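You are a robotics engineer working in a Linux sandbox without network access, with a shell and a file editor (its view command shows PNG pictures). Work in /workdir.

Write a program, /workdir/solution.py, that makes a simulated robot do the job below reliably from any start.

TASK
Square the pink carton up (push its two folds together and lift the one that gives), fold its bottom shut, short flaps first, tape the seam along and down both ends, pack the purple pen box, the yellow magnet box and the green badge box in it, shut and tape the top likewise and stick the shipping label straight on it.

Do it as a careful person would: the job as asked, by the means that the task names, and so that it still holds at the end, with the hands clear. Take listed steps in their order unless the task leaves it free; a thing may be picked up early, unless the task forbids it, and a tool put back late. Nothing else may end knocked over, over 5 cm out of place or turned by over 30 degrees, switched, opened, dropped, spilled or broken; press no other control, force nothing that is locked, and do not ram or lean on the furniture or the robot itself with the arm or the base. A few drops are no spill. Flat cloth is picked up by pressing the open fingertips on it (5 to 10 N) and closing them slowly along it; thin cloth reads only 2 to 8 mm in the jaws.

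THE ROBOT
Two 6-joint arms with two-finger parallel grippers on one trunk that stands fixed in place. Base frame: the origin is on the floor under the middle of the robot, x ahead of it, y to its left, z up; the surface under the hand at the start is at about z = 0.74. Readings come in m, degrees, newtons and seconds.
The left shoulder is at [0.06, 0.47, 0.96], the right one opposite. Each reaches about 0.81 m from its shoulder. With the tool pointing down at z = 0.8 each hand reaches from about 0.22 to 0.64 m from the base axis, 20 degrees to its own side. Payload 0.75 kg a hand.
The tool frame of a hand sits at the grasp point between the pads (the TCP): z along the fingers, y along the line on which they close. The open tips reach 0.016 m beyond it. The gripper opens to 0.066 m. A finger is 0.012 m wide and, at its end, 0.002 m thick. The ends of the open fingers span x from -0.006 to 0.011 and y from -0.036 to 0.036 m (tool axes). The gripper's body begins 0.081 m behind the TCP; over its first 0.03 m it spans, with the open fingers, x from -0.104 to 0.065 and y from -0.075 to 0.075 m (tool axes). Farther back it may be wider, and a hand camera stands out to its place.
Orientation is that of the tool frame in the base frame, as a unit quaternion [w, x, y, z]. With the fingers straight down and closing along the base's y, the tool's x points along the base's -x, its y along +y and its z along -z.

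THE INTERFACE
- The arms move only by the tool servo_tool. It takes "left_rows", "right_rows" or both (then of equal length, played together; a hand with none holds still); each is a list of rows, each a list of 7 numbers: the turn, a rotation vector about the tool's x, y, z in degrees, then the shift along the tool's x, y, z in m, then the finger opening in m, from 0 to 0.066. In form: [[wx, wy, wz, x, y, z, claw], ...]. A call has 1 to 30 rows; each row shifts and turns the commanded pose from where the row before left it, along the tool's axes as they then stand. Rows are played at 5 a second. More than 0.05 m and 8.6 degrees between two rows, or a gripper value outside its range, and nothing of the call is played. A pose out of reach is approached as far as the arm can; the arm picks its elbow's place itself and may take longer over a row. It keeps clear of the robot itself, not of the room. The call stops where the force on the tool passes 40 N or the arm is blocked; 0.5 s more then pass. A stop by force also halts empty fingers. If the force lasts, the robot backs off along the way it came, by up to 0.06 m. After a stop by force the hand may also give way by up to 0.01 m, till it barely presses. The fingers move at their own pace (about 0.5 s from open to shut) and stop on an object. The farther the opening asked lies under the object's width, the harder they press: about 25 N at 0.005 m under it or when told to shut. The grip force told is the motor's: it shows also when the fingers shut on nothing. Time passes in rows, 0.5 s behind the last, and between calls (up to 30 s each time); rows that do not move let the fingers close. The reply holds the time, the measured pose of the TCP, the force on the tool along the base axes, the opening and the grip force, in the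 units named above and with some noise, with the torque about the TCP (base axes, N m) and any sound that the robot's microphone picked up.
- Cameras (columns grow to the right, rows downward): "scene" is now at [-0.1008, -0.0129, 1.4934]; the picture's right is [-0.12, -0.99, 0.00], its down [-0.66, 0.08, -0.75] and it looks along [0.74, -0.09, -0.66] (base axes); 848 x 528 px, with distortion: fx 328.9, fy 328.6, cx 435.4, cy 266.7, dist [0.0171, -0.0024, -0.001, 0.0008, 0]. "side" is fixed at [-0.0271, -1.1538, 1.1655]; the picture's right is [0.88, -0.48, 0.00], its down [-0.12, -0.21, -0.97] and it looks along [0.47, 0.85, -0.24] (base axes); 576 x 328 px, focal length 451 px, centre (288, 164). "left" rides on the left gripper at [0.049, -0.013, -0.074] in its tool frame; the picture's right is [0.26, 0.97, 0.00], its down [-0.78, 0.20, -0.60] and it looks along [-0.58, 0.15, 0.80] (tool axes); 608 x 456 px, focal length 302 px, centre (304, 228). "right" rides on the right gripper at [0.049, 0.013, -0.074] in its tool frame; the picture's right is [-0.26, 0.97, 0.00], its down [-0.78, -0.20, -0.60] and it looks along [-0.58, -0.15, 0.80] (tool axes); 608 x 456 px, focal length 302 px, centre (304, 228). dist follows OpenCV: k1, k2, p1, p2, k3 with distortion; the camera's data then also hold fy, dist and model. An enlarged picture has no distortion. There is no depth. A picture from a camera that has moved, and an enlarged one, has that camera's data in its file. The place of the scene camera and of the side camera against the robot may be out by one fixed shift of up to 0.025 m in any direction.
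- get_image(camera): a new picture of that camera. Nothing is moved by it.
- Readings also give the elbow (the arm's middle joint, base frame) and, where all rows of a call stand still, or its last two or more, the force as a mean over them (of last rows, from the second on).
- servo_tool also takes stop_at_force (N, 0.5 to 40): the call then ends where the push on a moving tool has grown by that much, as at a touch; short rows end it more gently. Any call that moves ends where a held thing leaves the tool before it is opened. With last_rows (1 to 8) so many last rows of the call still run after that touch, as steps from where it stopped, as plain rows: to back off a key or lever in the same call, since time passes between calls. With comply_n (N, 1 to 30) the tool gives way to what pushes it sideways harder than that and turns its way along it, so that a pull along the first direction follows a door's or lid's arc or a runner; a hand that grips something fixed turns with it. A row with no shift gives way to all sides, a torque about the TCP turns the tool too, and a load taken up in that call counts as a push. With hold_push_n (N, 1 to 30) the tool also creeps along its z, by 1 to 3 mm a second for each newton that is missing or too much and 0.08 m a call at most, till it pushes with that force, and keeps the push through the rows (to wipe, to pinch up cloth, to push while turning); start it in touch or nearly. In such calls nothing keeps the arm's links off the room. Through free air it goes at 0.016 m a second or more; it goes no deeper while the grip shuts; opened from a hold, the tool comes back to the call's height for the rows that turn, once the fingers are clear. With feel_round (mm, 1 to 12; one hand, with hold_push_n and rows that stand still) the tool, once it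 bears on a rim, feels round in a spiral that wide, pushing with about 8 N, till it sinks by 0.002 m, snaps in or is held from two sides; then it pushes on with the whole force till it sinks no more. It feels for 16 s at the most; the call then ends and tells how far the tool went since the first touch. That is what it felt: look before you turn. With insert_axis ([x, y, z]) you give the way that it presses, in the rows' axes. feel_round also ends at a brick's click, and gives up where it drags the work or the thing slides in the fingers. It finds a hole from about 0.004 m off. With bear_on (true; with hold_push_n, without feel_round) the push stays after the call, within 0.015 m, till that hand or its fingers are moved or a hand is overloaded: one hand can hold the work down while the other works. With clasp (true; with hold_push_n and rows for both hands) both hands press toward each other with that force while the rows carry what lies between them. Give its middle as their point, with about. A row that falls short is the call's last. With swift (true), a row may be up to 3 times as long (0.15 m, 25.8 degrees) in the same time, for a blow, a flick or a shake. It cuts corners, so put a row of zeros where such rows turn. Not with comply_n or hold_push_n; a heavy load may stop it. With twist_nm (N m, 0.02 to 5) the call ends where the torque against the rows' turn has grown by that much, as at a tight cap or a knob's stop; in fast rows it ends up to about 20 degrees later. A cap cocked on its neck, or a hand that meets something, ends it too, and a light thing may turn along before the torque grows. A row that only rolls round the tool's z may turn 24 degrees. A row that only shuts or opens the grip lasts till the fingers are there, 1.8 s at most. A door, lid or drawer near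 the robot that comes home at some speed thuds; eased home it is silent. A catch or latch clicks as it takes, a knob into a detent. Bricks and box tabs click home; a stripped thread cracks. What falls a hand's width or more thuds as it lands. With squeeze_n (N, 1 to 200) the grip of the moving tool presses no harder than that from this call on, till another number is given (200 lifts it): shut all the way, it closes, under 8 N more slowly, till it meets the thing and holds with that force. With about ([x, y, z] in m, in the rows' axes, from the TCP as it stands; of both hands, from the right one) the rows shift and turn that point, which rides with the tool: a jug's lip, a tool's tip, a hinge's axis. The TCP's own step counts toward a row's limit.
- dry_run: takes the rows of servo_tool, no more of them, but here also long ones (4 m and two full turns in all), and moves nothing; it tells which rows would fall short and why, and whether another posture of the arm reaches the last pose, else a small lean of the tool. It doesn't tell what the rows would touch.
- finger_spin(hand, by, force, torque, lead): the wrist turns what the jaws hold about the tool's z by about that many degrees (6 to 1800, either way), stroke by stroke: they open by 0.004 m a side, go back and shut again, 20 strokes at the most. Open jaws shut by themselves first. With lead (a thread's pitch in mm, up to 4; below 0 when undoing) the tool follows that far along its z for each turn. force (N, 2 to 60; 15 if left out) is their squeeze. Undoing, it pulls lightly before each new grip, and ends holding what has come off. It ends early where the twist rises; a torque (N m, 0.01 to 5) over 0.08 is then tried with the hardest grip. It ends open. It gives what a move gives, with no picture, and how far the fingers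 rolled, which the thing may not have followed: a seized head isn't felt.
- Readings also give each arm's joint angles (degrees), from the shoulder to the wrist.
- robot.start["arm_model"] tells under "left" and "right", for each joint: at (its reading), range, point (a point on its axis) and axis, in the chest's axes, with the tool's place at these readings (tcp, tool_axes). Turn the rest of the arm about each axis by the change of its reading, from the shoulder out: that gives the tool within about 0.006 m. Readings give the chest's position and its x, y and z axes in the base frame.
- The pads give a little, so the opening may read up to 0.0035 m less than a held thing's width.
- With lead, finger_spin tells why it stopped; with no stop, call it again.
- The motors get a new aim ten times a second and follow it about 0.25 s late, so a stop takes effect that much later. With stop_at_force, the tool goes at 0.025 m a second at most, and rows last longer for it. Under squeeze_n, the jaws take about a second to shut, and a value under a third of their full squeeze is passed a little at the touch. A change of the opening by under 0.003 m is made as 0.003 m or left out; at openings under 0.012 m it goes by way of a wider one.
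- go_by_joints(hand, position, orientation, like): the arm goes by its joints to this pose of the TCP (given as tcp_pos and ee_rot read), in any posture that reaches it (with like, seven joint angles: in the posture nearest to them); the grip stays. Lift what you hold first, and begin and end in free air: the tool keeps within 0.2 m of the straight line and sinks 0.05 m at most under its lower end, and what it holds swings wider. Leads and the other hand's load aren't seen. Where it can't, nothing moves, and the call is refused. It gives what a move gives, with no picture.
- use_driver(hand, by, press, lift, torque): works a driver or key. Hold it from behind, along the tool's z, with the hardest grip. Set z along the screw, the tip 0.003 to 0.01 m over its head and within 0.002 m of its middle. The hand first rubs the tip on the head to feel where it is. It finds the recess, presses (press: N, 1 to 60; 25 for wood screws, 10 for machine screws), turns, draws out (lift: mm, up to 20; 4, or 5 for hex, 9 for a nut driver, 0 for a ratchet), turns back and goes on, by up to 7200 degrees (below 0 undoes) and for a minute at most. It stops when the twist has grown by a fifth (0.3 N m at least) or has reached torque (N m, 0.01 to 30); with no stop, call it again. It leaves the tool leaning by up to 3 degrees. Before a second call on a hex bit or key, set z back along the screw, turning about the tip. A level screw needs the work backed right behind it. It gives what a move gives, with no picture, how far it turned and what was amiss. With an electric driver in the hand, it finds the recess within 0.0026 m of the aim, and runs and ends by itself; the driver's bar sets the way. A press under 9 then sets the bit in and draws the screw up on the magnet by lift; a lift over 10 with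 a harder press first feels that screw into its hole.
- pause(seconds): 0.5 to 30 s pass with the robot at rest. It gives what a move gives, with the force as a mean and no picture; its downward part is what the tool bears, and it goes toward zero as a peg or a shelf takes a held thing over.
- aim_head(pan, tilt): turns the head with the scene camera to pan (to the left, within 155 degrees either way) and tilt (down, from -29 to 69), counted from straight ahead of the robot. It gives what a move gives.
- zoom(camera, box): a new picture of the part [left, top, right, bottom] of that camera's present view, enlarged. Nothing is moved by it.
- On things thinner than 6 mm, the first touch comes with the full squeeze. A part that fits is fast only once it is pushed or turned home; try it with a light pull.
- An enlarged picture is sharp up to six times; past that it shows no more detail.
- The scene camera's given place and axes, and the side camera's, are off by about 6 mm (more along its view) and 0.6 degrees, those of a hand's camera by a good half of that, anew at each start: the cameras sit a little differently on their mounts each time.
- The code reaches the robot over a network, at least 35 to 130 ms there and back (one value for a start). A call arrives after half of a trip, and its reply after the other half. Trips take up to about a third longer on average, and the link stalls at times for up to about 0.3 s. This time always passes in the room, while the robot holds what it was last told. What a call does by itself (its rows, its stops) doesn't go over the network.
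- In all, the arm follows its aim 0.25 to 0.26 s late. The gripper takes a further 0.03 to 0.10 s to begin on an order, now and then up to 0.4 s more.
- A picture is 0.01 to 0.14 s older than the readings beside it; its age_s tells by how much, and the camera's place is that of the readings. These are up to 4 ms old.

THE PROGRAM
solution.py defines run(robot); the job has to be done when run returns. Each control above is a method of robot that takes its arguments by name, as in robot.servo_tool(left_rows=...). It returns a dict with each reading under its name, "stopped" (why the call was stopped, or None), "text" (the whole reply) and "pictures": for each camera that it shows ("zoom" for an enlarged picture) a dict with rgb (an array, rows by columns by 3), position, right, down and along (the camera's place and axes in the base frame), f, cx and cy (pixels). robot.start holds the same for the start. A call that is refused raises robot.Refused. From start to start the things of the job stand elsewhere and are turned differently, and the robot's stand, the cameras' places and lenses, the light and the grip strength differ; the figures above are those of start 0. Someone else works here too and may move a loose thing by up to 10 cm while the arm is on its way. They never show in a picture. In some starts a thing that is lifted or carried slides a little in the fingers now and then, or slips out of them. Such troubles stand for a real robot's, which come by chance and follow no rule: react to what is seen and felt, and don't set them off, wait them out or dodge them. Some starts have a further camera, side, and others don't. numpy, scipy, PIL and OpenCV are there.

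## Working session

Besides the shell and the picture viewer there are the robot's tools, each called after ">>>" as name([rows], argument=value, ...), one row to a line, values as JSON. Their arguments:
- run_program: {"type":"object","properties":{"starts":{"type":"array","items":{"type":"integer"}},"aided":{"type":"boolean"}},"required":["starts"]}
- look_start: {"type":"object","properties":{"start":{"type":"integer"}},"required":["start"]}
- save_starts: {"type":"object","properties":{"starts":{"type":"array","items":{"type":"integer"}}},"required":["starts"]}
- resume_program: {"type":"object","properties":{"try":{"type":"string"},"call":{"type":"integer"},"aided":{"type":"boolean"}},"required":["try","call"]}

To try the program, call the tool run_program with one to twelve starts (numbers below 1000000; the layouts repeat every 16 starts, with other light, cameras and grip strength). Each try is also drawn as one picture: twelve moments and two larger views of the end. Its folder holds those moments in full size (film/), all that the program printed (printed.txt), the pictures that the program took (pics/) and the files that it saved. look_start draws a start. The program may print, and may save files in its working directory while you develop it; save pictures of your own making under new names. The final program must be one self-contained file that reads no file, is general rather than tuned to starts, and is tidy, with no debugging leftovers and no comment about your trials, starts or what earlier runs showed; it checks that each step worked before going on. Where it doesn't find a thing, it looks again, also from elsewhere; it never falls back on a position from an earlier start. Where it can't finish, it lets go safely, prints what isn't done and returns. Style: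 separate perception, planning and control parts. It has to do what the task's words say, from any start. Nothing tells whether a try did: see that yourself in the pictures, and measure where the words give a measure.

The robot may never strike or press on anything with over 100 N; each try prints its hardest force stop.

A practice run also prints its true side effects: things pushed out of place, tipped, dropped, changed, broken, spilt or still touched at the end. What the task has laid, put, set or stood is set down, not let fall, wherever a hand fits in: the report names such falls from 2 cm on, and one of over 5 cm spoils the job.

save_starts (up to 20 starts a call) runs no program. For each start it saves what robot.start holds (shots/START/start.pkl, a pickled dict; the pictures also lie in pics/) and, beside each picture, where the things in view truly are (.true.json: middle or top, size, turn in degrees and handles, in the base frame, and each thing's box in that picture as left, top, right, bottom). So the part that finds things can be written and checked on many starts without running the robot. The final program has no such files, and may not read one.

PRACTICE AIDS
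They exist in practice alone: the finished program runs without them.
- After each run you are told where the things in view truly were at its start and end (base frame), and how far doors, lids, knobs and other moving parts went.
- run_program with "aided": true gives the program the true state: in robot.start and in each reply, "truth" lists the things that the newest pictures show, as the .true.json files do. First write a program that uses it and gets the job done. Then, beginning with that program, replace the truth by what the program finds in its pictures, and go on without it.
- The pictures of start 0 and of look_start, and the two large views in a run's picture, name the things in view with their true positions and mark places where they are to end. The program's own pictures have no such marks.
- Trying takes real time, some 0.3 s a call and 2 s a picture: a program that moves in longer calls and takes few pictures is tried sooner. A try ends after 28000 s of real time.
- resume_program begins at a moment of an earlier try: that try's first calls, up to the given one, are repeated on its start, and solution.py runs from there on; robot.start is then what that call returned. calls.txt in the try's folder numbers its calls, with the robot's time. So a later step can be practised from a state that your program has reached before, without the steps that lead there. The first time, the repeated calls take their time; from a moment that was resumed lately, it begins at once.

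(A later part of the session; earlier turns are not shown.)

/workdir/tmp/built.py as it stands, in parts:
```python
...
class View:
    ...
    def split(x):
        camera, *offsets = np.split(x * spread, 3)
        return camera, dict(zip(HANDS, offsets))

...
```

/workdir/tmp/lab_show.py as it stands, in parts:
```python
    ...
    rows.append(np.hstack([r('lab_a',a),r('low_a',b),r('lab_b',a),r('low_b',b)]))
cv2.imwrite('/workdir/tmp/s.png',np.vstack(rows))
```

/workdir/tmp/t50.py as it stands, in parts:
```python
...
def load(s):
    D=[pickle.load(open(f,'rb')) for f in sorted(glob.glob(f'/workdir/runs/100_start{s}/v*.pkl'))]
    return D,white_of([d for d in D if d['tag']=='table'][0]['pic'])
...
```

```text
truly, at the start (base frame, m): pink carton middle [0.41, -0.113, 0.742], turned -78.0 degrees; purple pen box middle [0.503, 0.227, 0.755], turned -177.0 degrees; pink carton inside top [0.366, -0.122, 0.828], turned -78.0 degrees; yellow magnet box middle [0.338, 0.079, 0.756], turned 107.0 degrees; green badge box middle [0.449, 0.088, 0.758], turned -108.0 degrees; shipping label middle [0.609, 0.097, 0.815], turned -92.0 degrees; pink carton left wall middle [0.403, -0.078, 0.749], turned to 2.0 degrees (shut 90.0, open 0.0); pink carton front bottom flap middle [0.318, -0.132, 0.742], turned to 0.0 degrees (shut 90.0, open 0.0); pink carton left bottom flap middle [0.315, -0.097, 0.749], turned to 0.0 degrees (shut 90.0, open 0.0); pink carton back wall middle [0.444, -0.279, 0.752], turned to 178.0 degrees (shut 90.0, open 0.0); pink carton back bottom flap middle [0.352, -0.298, 0.752], turned to 0.0 degrees (shut 90.0, open 0.0); pink carton left top flap middle [0.491, -0.06, 0.749], turned to 0.0 degrees (shut 90.0, open 0.0); pink carton front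 top flap middle [0.502, -0.094, 0.742], turned to 0.0 degrees (shut 90.0, open 0.0); pink carton back top flap middle [0.536, -0.26, 0.752], turned to 0.0 degrees (shut 90.0, open 0.0); label feeder middle [0.635, 0.096, 0.777], turned -92.0 degrees; teal tape gun middle [0.494, -0.516, 0.769], turned 10.0 degrees
truly, at the end (base frame, m): pink carton middle [0.41, -0.113, 0.742], turned -78.0 degrees; purple pen box middle [0.595, 0.192, 0.755], turned -178.0 degrees; pink carton inside top [0.366, -0.122, 0.828], turned -78.0 degrees; yellow magnet box middle [0.338, 0.079, 0.756], turned 107.0 degrees; green badge box middle [0.449, 0.088, 0.758], turned -108.0 degrees; shipping label middle [0.609, 0.097, 0.815], turned -92.0 degrees; teal tape gun middle [0.494, -0.516, 0.769], turned 10.0 degrees; pink carton back bottom flap middle [0.352, -0.298, 0.752], turned to 0.0 degrees (shut 90.0, open 0.0); pink carton back wall middle [0.444, -0.279, 0.752], turned to 178.0 degrees (shut 90.0, open 0.0); pink carton back top flap middle [0.536, -0.26, 0.752], turned to 0.0 degrees (shut 90.0, open 0.0)
truly, parts that move: pink carton left wall turns from 90 (shut) to 0 (open) degrees: 2 at the start, 2 to 2 on the way, 2 at the end; pink carton front bottom flap turns from 90 (shut) to 0 (open) degrees: 0 at the start, 0 to 0 on the way, 0 at the end; pink carton left bottom flap turns from 90 (shut) to 0 (open) degrees: 0 at the start, 0 to 0 on the way, 0 at the end; pink carton back wall turns from 90 (shut) to 0 (open) degrees: 178 at the start, 178 to 178 on the way, 178 at the end; pink carton back bottom flap turns from 90 (shut) to 0 (open) degrees: 0 at the start, 0 to 0 on the way, 0 at the end; pink carton left top flap turns from 90 (shut) to 0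 (open) degrees: 0 at the start, 0 to 0 on the way, 0 at the end; pink carton front top flap turns from 90 (shut) to 0 (open) degrees: 0 at the start, 0 to 0 on the way, 0 at the end; pink carton back top flap turns from 90 (shut) to 0 (open) degrees: 0 at the start, 0 to 0 on the way, 0 at the end
Setback: the purple box has moved
Setback: stopped in row 6 (left hand): the force on the tool passed its limit at 42 N (the readings are from after the stop); the commanded pose is now the measured one
Setback: stopped in row 6 (left hand): the force on the tool passed its limit at 48 N (the readings are from after the stop); the commanded pose is now the measured one
Setback: stopped in row 6 (left hand): the force on the tool passed its limit at 47 N (the readings are from after the stop); the commanded pose is now the measured one
Setback: stopped in row 6 (left hand): the force on the tool passed its limit at 48 N (the readings are from after the stop); the commanded pose is now the measured one
Setback: stopped in row 6 (left hand): the force on the tool passed its limit at 43 N (the readings are from after the stop); the commanded pose is now the measured one
Setback: stopped in row 5 (left hand): the force on the tool passed its limit at 55 N (the readings are from after the stop); the commanded pose is now the measured one
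Setback: stopped in row 6 (left hand): the force on the tool passed its limit at 47 N (the readings are from after the stop); the commanded pose is now the measured one
Setback: stopped in row 6 (left hand): the force on the tool passed its limit at 42 N (the readings are from after the stop); the commanded pose is now the measured one
Stopped: the boxes are in the way. Not done: make room; square the carton up; shut and tape its bottom; turn it over; pack the purple box; pack the yellow box; pack the green box; shut and tape its top; stick the label on; put the tape gun back.

start 117: the program ran to its end; ended at 955 s after 529 calls; force stops 0; side effects: none; picture: runs/144_start117/film.png
truly, at the start (base frame, m): pink carton middle [0.401, -0.122, 0.742], turned -82.0 degrees; purple pen box middle [0.436, 0.176, 0.755], turned -10.0 degrees; pink carton inside top [0.357, -0.128, 0.828], turned -82.0 degrees; yellow magnet box middle [0.483, 0.081, 0.756], turned -35.0 degrees; green badge box middle [0.449, 0.291, 0.758], turned 64.0 degrees; shipping label middle [0.629, 0.096, 0.815], turned -72.0 degrees; pink carton left bottom flap middle [0.307, -0.1, 0.749], turned to 0.0 degrees (shut 90.0, open 0.0); pink carton front bottom flap middle [0.308, -0.135, 0.742], turned to 0.0 degrees (shut 90.0, open 0.0); pink carton left wall middle [0.396, -0.087, 0.749], turned to 2.0 degrees (shut 90.0, open 0.0); pink carton left top flap middle [0.485, -0.074, 0.749], turned to 0.0 degrees (shut 90.0, open 0.0); pink carton front top flap middle [0.494, -0.108, 0.742], turned to 0.0 degrees (shut 90.0, open 0.0); pink carton back bottom flap middle [0.332, -0.303, 0.752], turned to 0.0 degrees (shut 90.0, open 0.0); pink carton back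 wall middle [0.425, -0.29, 0.752], turned to 178.0 degrees (shut 90.0, open 0.0); pink carton back top flap middle [0.518, -0.276, 0.752], turned to 0.0 degrees (shut 90.0, open 0.0); label feeder middle [0.654, 0.104, 0.777], turned -72.0 degrees
truly, at the end (base frame, m): pink carton middle [0.36, -0.188, 0.792], turned 155.0 degrees; purple pen box middle [0.351, -0.127, 0.762], turned -26.0 degrees; pink carton inside top [0.397, -0.109, 0.748], turned 155.0 degrees; yellow magnet box middle [0.361, -0.051, 0.763], turned -25.0 degrees; green badge box middle [0.428, -0.081, 0.764], turned 156.0 degrees; shipping label middle [0.383, -0.144, 0.845], turned -114.0 degrees; teal tape gun middle [0.488, -0.515, 0.769], turned 9.0 degrees; pink carton front top flap middle [0.379, -0.149, 0.843], turned to 90.3 degrees (shut 90.0, open 0.0); pink carton left top flap middle [0.465, -0.143, 0.834], turned to 97.0 degrees (shut 90.0, open 0.0)
truly, parts that move: pink carton left bottom flap turns from 90 (shut) to 0 (open) degrees: 0 at the start, 0 to 148.9 on the way, 89.7 at the end; pink carton front bottom flap turns from 90 (shut) to 0 (open) degrees: 0 at the start, -35.9 to 90.4 on the way, 90 at the end; pink carton left wall turns from 90 (shut) to 0 (open) degrees: 2 at the start, 2 to 135 on the way, 87.8 at the end; pink carton left top flap turns from 90 (shut) to 0 (open) degrees: 0 at the start, 0 to 158.9 on the way, 97 at the end; pink carton front top flap turns from 90 (shut) to 0 (open) degrees: 0 at the start, -42.7 to 90.4 on the way, 90.3 at the end; pink carton back bottom flap turns from 90 (shut) to 0 (open) degrees: 0 at the start, -37.5 to 90.4 on the way, 90 at the end; pink carton back wall turns from 90 (shut) to 0 (open) degrees: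 178 at the start, 45 to 178 on the way, 92.2 at the end; pink carton back top flap turns from 90 (shut) to 0 (open) degrees: 0 at the start, -47.8 to 90.3 on the way, 90.2 at the end
The carton is packed, taped and labelled.

start 118: the program ran to its end; ended at 1006 s after 529 calls; force stops 0; side effects: none; picture: runs/144_start118/film.png
truly, at the start (base frame, m): pink carton middle [0.434, -0.126, 0.742], turned -59.0 degrees; purple pen box middle [0.445, 0.173, 0.755], turned -1.0 degrees; pink carton inside top [0.395, -0.148, 0.828], turned -59.0 degrees; yellow magnet box middle [0.475, 0.267, 0.756], turned -1.0 degrees; green badge box middle [0.362, 0.057, 0.758], turned -71.0 degrees; shipping label middle [0.613, 0.137, 0.815], turned -75.0 degrees; pink carton left bottom flap middle [0.339, -0.142, 0.749], turned to 0.0 degrees (shut 90.0, open 0.0); pink carton front bottom flap middle [0.353, -0.174, 0.742], turned to 0.0 degrees (shut 90.0, open 0.0); pink carton left wall middle [0.416, -0.095, 0.749], turned to 2.0 degrees (shut 90.0, open 0.0); pink carton back bottom flap middle [0.44, -0.32, 0.752], turned to 0.0 degrees (shut 90.0, open 0.0); pink carton back wall middle [0.521, -0.272, 0.752], turned to 178.0 degrees (shut 90.0, open 0.0); pink carton left top flap middle [0.493, -0.049, 0.749], turned to 0.0 degrees (shut 90.0, open 0.0); pink carton front top flap middle [0.514, -0.078, 0.742], turned to 0.0 degrees (shut 90.0, open 0.0); pink carton right bottom flap middle [0.462, -0.348, 0.745], turned to -0.0 degrees (shut 90.0, open 0.0); pink carton right wall middle [0.539, -0.302, 0.745], turned to 2.0 degrees (shut 90.0, open 0.0); pink carton back top flap middle [0.601, -0.223, 0.752], turned to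 0.0 degrees (shut 90.0, open 0.0)
truly, at the end (base frame, m): pink carton middle [0.368, -0.178, 0.792], turned 161.0 degrees; purple pen box middle [0.351, -0.117, 0.762], turned -19.0 degrees; pink carton inside top [0.396, -0.095, 0.748], turned 161.0 degrees; yellow magnet box middle [0.351, -0.041, 0.763], turned -19.0 degrees; green badge box middle [0.426, -0.066, 0.764], turned -19.0 degrees; shipping label middle [0.381, -0.127, 0.845], turned -108.0 degrees; teal tape gun middle [0.491, -0.517, 0.769], turned 11.0 degrees; pink carton front top flap middle [0.382, -0.137, 0.843], turned to 90.2 degrees (shut 90.0, open 0.0)
truly, parts that move: pink carton left bottom flap turns from 90 (shut) to 0 (open) degrees: 0 at the start, 0 to 151.9 on the way, 89.7 at the end; pink carton front bottom flap turns from 90 (shut) to 0 (open) degrees: 0 at the start, -38.7 to 90.3 on the way, 90 at the end; pink carton left wall turns from 90 (shut) to 0 (open) degrees: 2 at the start, 2 to 135 on the way, 87.7 at the end; pink carton back bottom flap turns from 90 (shut) to 0 (open) degrees: 0 at the start, -42.4 to 90.5 on the way, 90 at the end; pink carton back wall turns from 90 (shut) to 0 (open) degrees: 178 at the start, 45 to 178 on the way, 92.3 at the end; pink carton left top flap turns from 90 (shut) to 0 (open) degrees: 0 at the start, -0.1 to 158.4 on the way, 96.7 at the end; pink carton front top flap turns from 90 (shut) to 0 (open) degrees: 0 at the start, -42.4 to 90.4 on the way, 90.2 at the end; pink carton right bottom flap turns from 90 (shut) to 0 (open) degrees: -0 at the start, -0 to 159.4 on the way, 89.7 at the end
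The carton is packed, taped and labelled.

start 119: the program ran to its end; ended at 2290 s after 1197 calls; force stops 1, the hardest at 50 N; side effects: none; picture: runs/144_start119/film.png
truly, at the start (base frame, m): pink carton middle [0.409, -0.148, 0.742], turned -80.0 degrees; purple pen box middle [0.479, 0.257, 0.755], turned -38.0 degrees; pink carton inside top [0.365, -0.156, 0.828], turned -80.0 degrees; yellow magnet box middle [0.356, 0.043, 0.756], turned -151.0 degrees; green badge box middle [0.513, 0.071, 0.758], turned 86.0 degrees; shipping label middle [0.626, 0.142, 0.815], turned -78.0 degrees; pink carton left bottom flap middle [0.314, -0.13, 0.749], turned to 0.0 degrees (shut 90.0, open 0.0); pink carton front bottom flap middle [0.317, -0.165, 0.742], turned to 0.0 degrees (shut 90.0, open 0.0); pink carton left wall middle [0.403, -0.114, 0.749], turned to 2.0 degrees (shut 90.0, open 0.0); pink carton back bottom flap middle [0.347, -0.332, 0.752], turned to 0.0 degrees (shut 90.0, open 0.0); pink carton left top flap middle [0.491, -0.098, 0.749], turned to 0.0 degrees (shut 90.0, open 0.0); pink carton back wall middle [0.439, -0.315, 0.752], turned to 178.0 degrees (shut 90.0, open 0.0); pink carton right bottom flap middle [0.357, -0.366, 0.745], turned to -0.0 degrees (shut 90.0, open 0.0); pink carton front top flap middle [0.501, -0.132, 0.742], turned to 0.0 degrees (shut 90.0, open 0.0); label feeder middle [0.651, 0.147, 0.777], turned -78.0 degrees; pink carton right wall middle [0.446, -0.35, 0.745], turned to 2.0 degrees (shut 90.0, open 0.0)
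truly, at the end (base frame, m): pink carton middle [0.367, -0.167, 0.792], turned 156.0 degrees; purple pen box middle [0.356, -0.106, 0.762], turned -23.0 degrees; pink carton inside top [0.402, -0.088, 0.748], turned 156.0 degrees; yellow magnet box middle [0.367, -0.031, 0.763], turned 156.0 degrees; green badge box middle [0.435, -0.064, 0.764], turned 157.0 degrees; shipping label middle [0.384, -0.119, 0.845], turned -113.0 degrees; teal tape gun middle [0.5, -0.512, 0.769], turned 8.0 degrees; pink carton front top flap middle [0.385, -0.128, 0.843], turned to 90.3 degrees (shut 90.0, open 0.0); pink carton left top flap middle [0.471, -0.12, 0.834], turned to 96.6 degrees (shut 90.0, open 0.0)
truly, parts that move: pink carton left bottom flap turns from 90 (shut) to 0 (open) degrees: 0 at the start, -0.4 to 154.6 on the way, 89.7 at the end; pink carton front bottom flap turns from 90 (shut) to 0 (open) degrees: 0 at the start, -38.2 to 90.4 on the way, 90 at the end; pink carton left wall turns from 90 (shut) to 0 (open) degrees: 2 at the start, 2 to 135 on the way, 87.9 at the end; pink carton back bottom flap turns from 90 (shut) to 0 (open) degrees: 0 at the start, -41.1 to 90.5 on the way, 90 at the end; pink carton left top flap turns from 90 (shut) to 0 (open) degrees: 0 at the start, 0 to 158.6 on the way, 96.6 at the end; pink carton back wall turns from 90 (shut) to 0 (open) degrees: 178 at the start, 45 to 178 on the way, 92.1 at the end; pink carton right bottom flap turns from 90 (shut) to 0 (open) degrees: -0 at the start, -0 to 159.1 on the way, 89.7 at the end; pink carton front top flap turns from 90 (shut) to 0 (open) degrees: 0 at the start, -44.5 to 90.5 on the way, 90.3 at the end
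Setback: the tape gun has slid in the fingers
Setback: the right arm does not reach [ 0.451 -0.372  0.99 ]
Setback: the tape gun is not to be seen
Setback: the tape gun has slid in the fingers
Setback: the purple box has moved
Setback: stopped in row 8 (left hand): the held thing left the tool; the commanded pose is now the measured one
Setback: the tape has torn
Setback: the tape gun has slid in the fingers
Setback: the tape has torn
Setback: stopped in row 4 (right hand): the held thing left the tool; the commanded pose is now the measured one
Setback: stopped in row 5 (right hand): the force on the tool passed its limit at 50 N (the readings are from after the stop); the commanded pose is now the measured one
Setback: the tape gun has slid in the fingers
The carton is packed, taped and labelled.

start 120: the program ran to its end; ended at 1083 s after 604 calls; force stops 0; side effects: none; picture: runs/144_start120/film.png
truly, at the start (base frame, m): pink carton middle [0.447, -0.131, 0.742], turned -60.0 degrees; purple pen box middle [0.394, 0.109, 0.755], turned -106.0 degrees; pink carton inside top [0.408, -0.154, 0.828], turned -60.0 degrees; yellow magnet box middle [0.588, 0.238, 0.756], turned 145.0 degrees; green badge box middle [0.549, 0.103, 0.758], turned 163.0 degrees; shipping label middle [0.643, 0.091, 0.815], turned -87.0 degrees; pink carton left bottom flap middle [0.351, -0.146, 0.749], turned to 0.0 degrees (shut 90.0, open 0.0); pink carton front bottom flap middle [0.366, -0.179, 0.742], turned to 0.0 degrees (shut 90.0, open 0.0); pink carton left wall middle [0.429, -0.101, 0.749], turned to 2.0 degrees (shut 90.0, open 0.0); pink carton left top flap middle [0.507, -0.056, 0.749], turned to 0.0 degrees (shut 90.0, open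 0.0); pink carton front top flap middle [0.528, -0.084, 0.742], turned to 0.0 degrees (shut 90.0, open 0.0); pink carton back bottom flap middle [0.451, -0.325, 0.752], turned to 0.0 degrees (shut 90.0, open 0.0); pink carton back wall middle [0.532, -0.278, 0.752], turned to 178.0 degrees (shut 90.0, open 0.0)
truly, at the end (base frame, m): pink carton middle [0.367, -0.183, 0.792], turned 157.0 degrees; purple pen box middle [0.358, -0.123, 0.762], turned -25.0 degrees; pink carton inside top [0.401, -0.103, 0.748], turned 157.0 degrees; yellow magnet box middle [0.361, -0.048, 0.763], turned 158.0 degrees; green badge box middle [0.436, -0.078, 0.764], turned 157.0 degrees; shipping label middle [0.383, -0.14, 0.845], turned -113.0 degrees; teal tape gun middle [0.486, -0.519, 0.769], turned 10.0 degrees; pink carton front top flap middle [0.384, -0.143, 0.843], turned to 90.3 degrees (shut 90.0, open 0.0); pink carton left top flap middle [0.47, -0.134, 0.834], turned to 96.9 degrees (shut 90.0, open 0.0)
truly, parts that move: pink carton left bottom flap turns from 90 (shut) to 0 (open) degrees: 0 at the start, 0 to 151 on the way, 89.7 at the end; pink carton front bottom flap turns from 90 (shut) to 0 (open) degrees: 0 at the start, -35.6 to 90.3 on the way, 90 at the end; pink carton left wall turns from 90 (shut) to 0 (open) degrees: 2 at the start, 2 to 135 on the way, 87.7 at the end; pink carton left top flap turns from 90 (shut) to 0 (open) degrees: 0 at the start, -0.1 to 158.7 on the way, 96.9 at the end; pink carton front top flap turns from 90 (shut) to 0 (open) degrees: 0 at the start, -44 to 90.4 on the way, 90.3 at the end; pink carton back bottom flap turns from 90 (shut) to 0 (open) degrees: 0 at the start, -40.9 to 90.5 on the way, 90 at the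 end; pink carton back wall turns from 90 (shut) to 0 (open) degrees: 178 at the start, 45 to 178 on the way, 92.3 at the end; pink carton right bottom flap turns from 90 (shut) to 0 (open) degrees: -0 at the start, -0 to 159.1 on the way, 89.7 at the end
Setback: the purple box has moved
Setback: the fingers have missed the purple box
Setback: the fingers have missed the purple box
The carton is packed, taped and labelled.
```

```bash
cd /workdir; ls runs/144_start116/film; ls runs/144_start116/pics | grep png | sort -n | tail -28 | tr '\n' ' '
```

```text
00_0s.png
01_17s.png
02_31s.png
03_48s.png
04_67s.png
05_80s.png
06_98s.png
07_111s.png
08_130s.png
09_154s.png
10_174s.png
11_203s.png
058_left.png 061_zoom.png 062_zoom.png 066_right.png 069_zoom.png 070_zoom.png 071_zoom.png 072_zoom.png 073_zoom.png 074_zoom.png 081_zoom.png 087_zoom.png 094_zoom.png 102_zoom.png 109_zoom.png 116_zoom.png 123_zoom.png 130_zoom.png 137_zoom.png 144_zoom.png 151_zoom.png 158_zoom.png 165_zoom.png 171_zoom.png 178_zoom.png 185_zoom.png 191_zoom.png 198_zoom.png 
```

View /workdir/runs/144_start116/film.png

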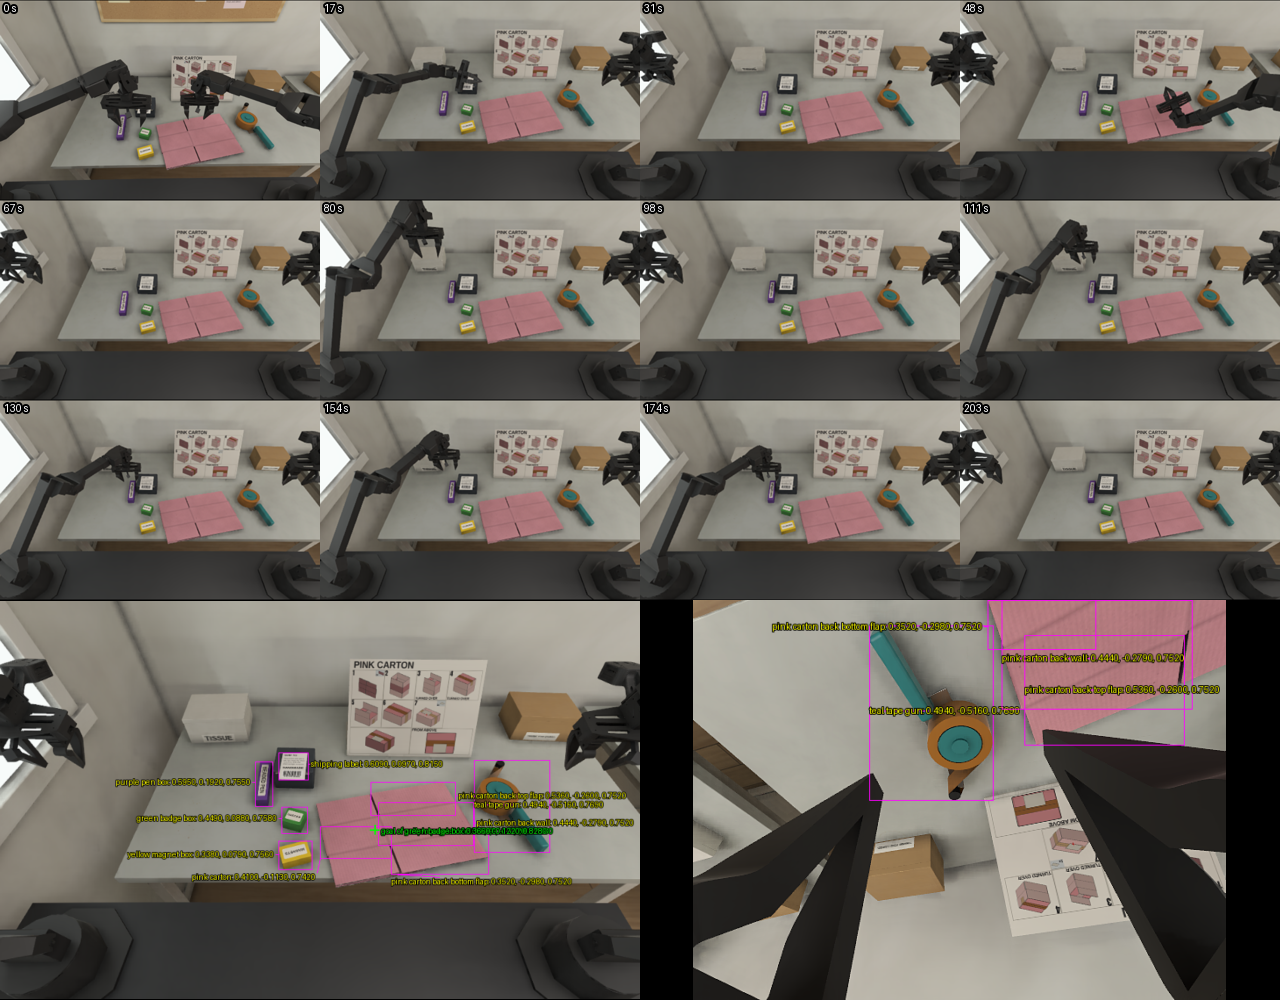

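```bash
cd /workdir; cat > tmp/zs.py <<'E'
"""zs.py RUN_startS from to [cols] [w] [minf]: sheet of a run's pictures between two picture numbers"""
import sys,os,cv2,json,numpy as np
d=f'runs/{sys.argv[1]}/pics/'; a,b=int(sys.argv[2]),int(sys.argv[3]); C=int(sys.argv[4]) if len(sys.argv)>4 else 4; W=int(sys.argv[5]) if len(sys.argv)>5 else 440
f=[x for x in sorted((x for x in os.listdir(d) if x.endswith('.png')),key=lambda x:int(x.split('_')[0])) if a<=int(x.split('_')[0])<=b]
if len(sys.argv)>6: f=[x for x in f if eval(sys.argv[6],{'f':json.load(open(d+x[:-4]+'.json'))['f'],'n':int(x.split('_')[0])})]
ims=[]
for x in f:
    im=cv2.imread(d+x); im=np.clip(im*(200/np.percentile(im,90)),0,255).astype(np.uint8)
    im=cv2.resize(im,(W,int(W*.62)),interpolation=cv2.INTER_AREA); cv2.putText(im,x[:-4],(4,16),0,.55,(255,0,0),2); ims.append(im)
while len(ims)%C: ims.append(np.zeros_like(ims[0]))
cv2.imwrite('tmp/s.png',np.vstack([np.hstack(ims[i:i+C]) for i in range(0,len(ims),C)])); print(len(f))
E
python3 tmp/zs.py 144_start120 72 165 5 380; cp tmp/s.png tmp/s1.png;  ls runs/144_start109/pics | grep png | sort -n | awk -F_ '$1>70 && $1<150 || $1>350&&$1<470' | cut -d_ -f1 | tr '\n' ' '
```

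```text
16
071 072 073 074 081 093 100 109 116 127 134 144 145 146 362 363 364 378 379 380 386 395 396 397 398 405 414 415 416 417 424 434 435 436 437 438 439 440 453 464 465 
```

View /workdir/tmp/s1.png

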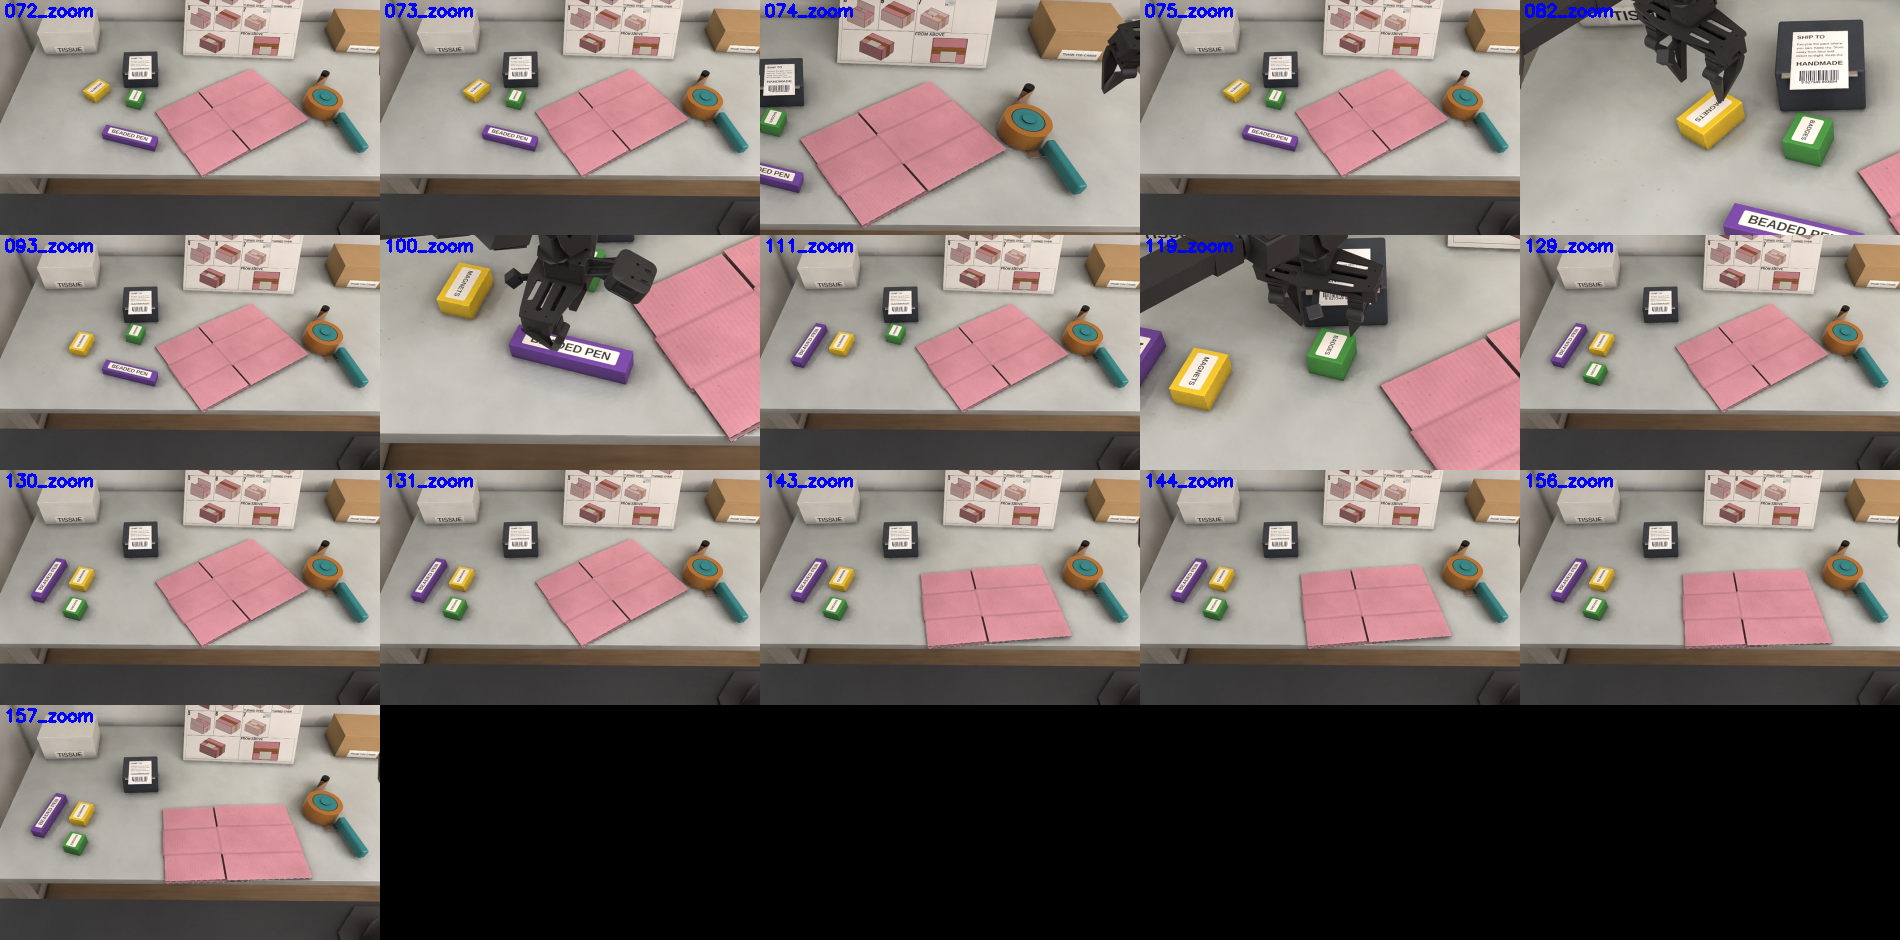

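```bash
cd /workdir; ls runs/144_start120/pics | grep png | sort -n | awk -F_ '$1>350&&$1<480' | cut -d_ -f1 | tr '\n' ' '; python3 tmp/zs.py 144_start120 372 440 4 400 'f<900 or f>1500'; cp tmp/s.png tmp/s1.png; python3 tmp/zs.py 144_start109 395 425 4 400 'f<900 or f>1400'; python3 -c "
import cv2,numpy as np
cv2.imwrite('tmp/s.png',np.vstack([cv2.imread('tmp/s1.png'),cv2.imread('tmp/s.png')]))"
```

```text
358 359 360 374 375 376 382 387 388 394 402 403 409 419 420 426 433 434 441 450 451 452 453 459 469 470 471 472 478 9
6
```

View /workdir/tmp/s.png

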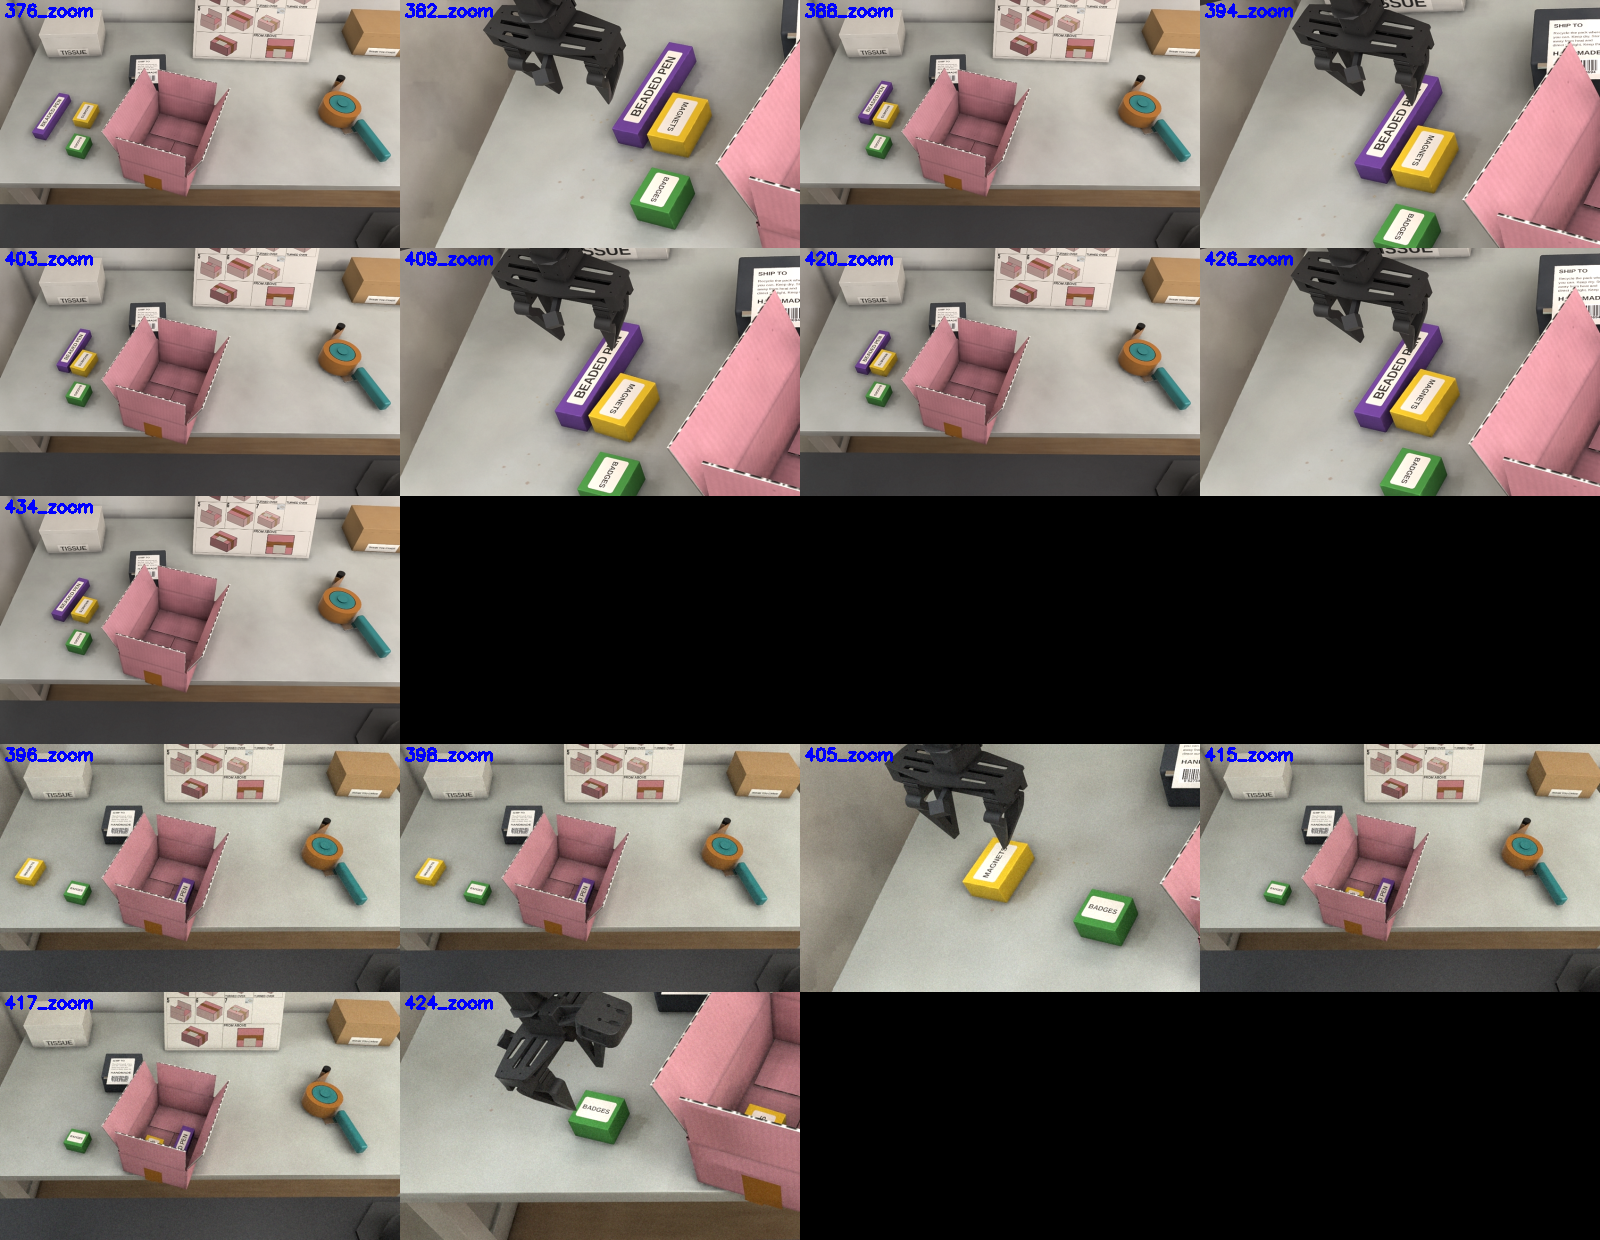

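```bash
cd /workdir; ls; wc -l dev/*.py solution.py
```

```text
dev
old
pics
runs
shots
solution.py
start0
tmp
   108 dev/bot.py
    32 dev/build.py
    30 dev/cam.py
    25 dev/cart.py
   307 dev/core.py
    96 dev/geo.py
    22 dev/gunx.py
   766 dev/job.py
    46 dev/kin.py
    38 dev/lab.py
   551 dev/plan.py
    90 dev/run.py
    14 dev/sheet.py
    15 dev/tp.py
   481 dev/vision.py
  2067 solution.py
  4688 total
```

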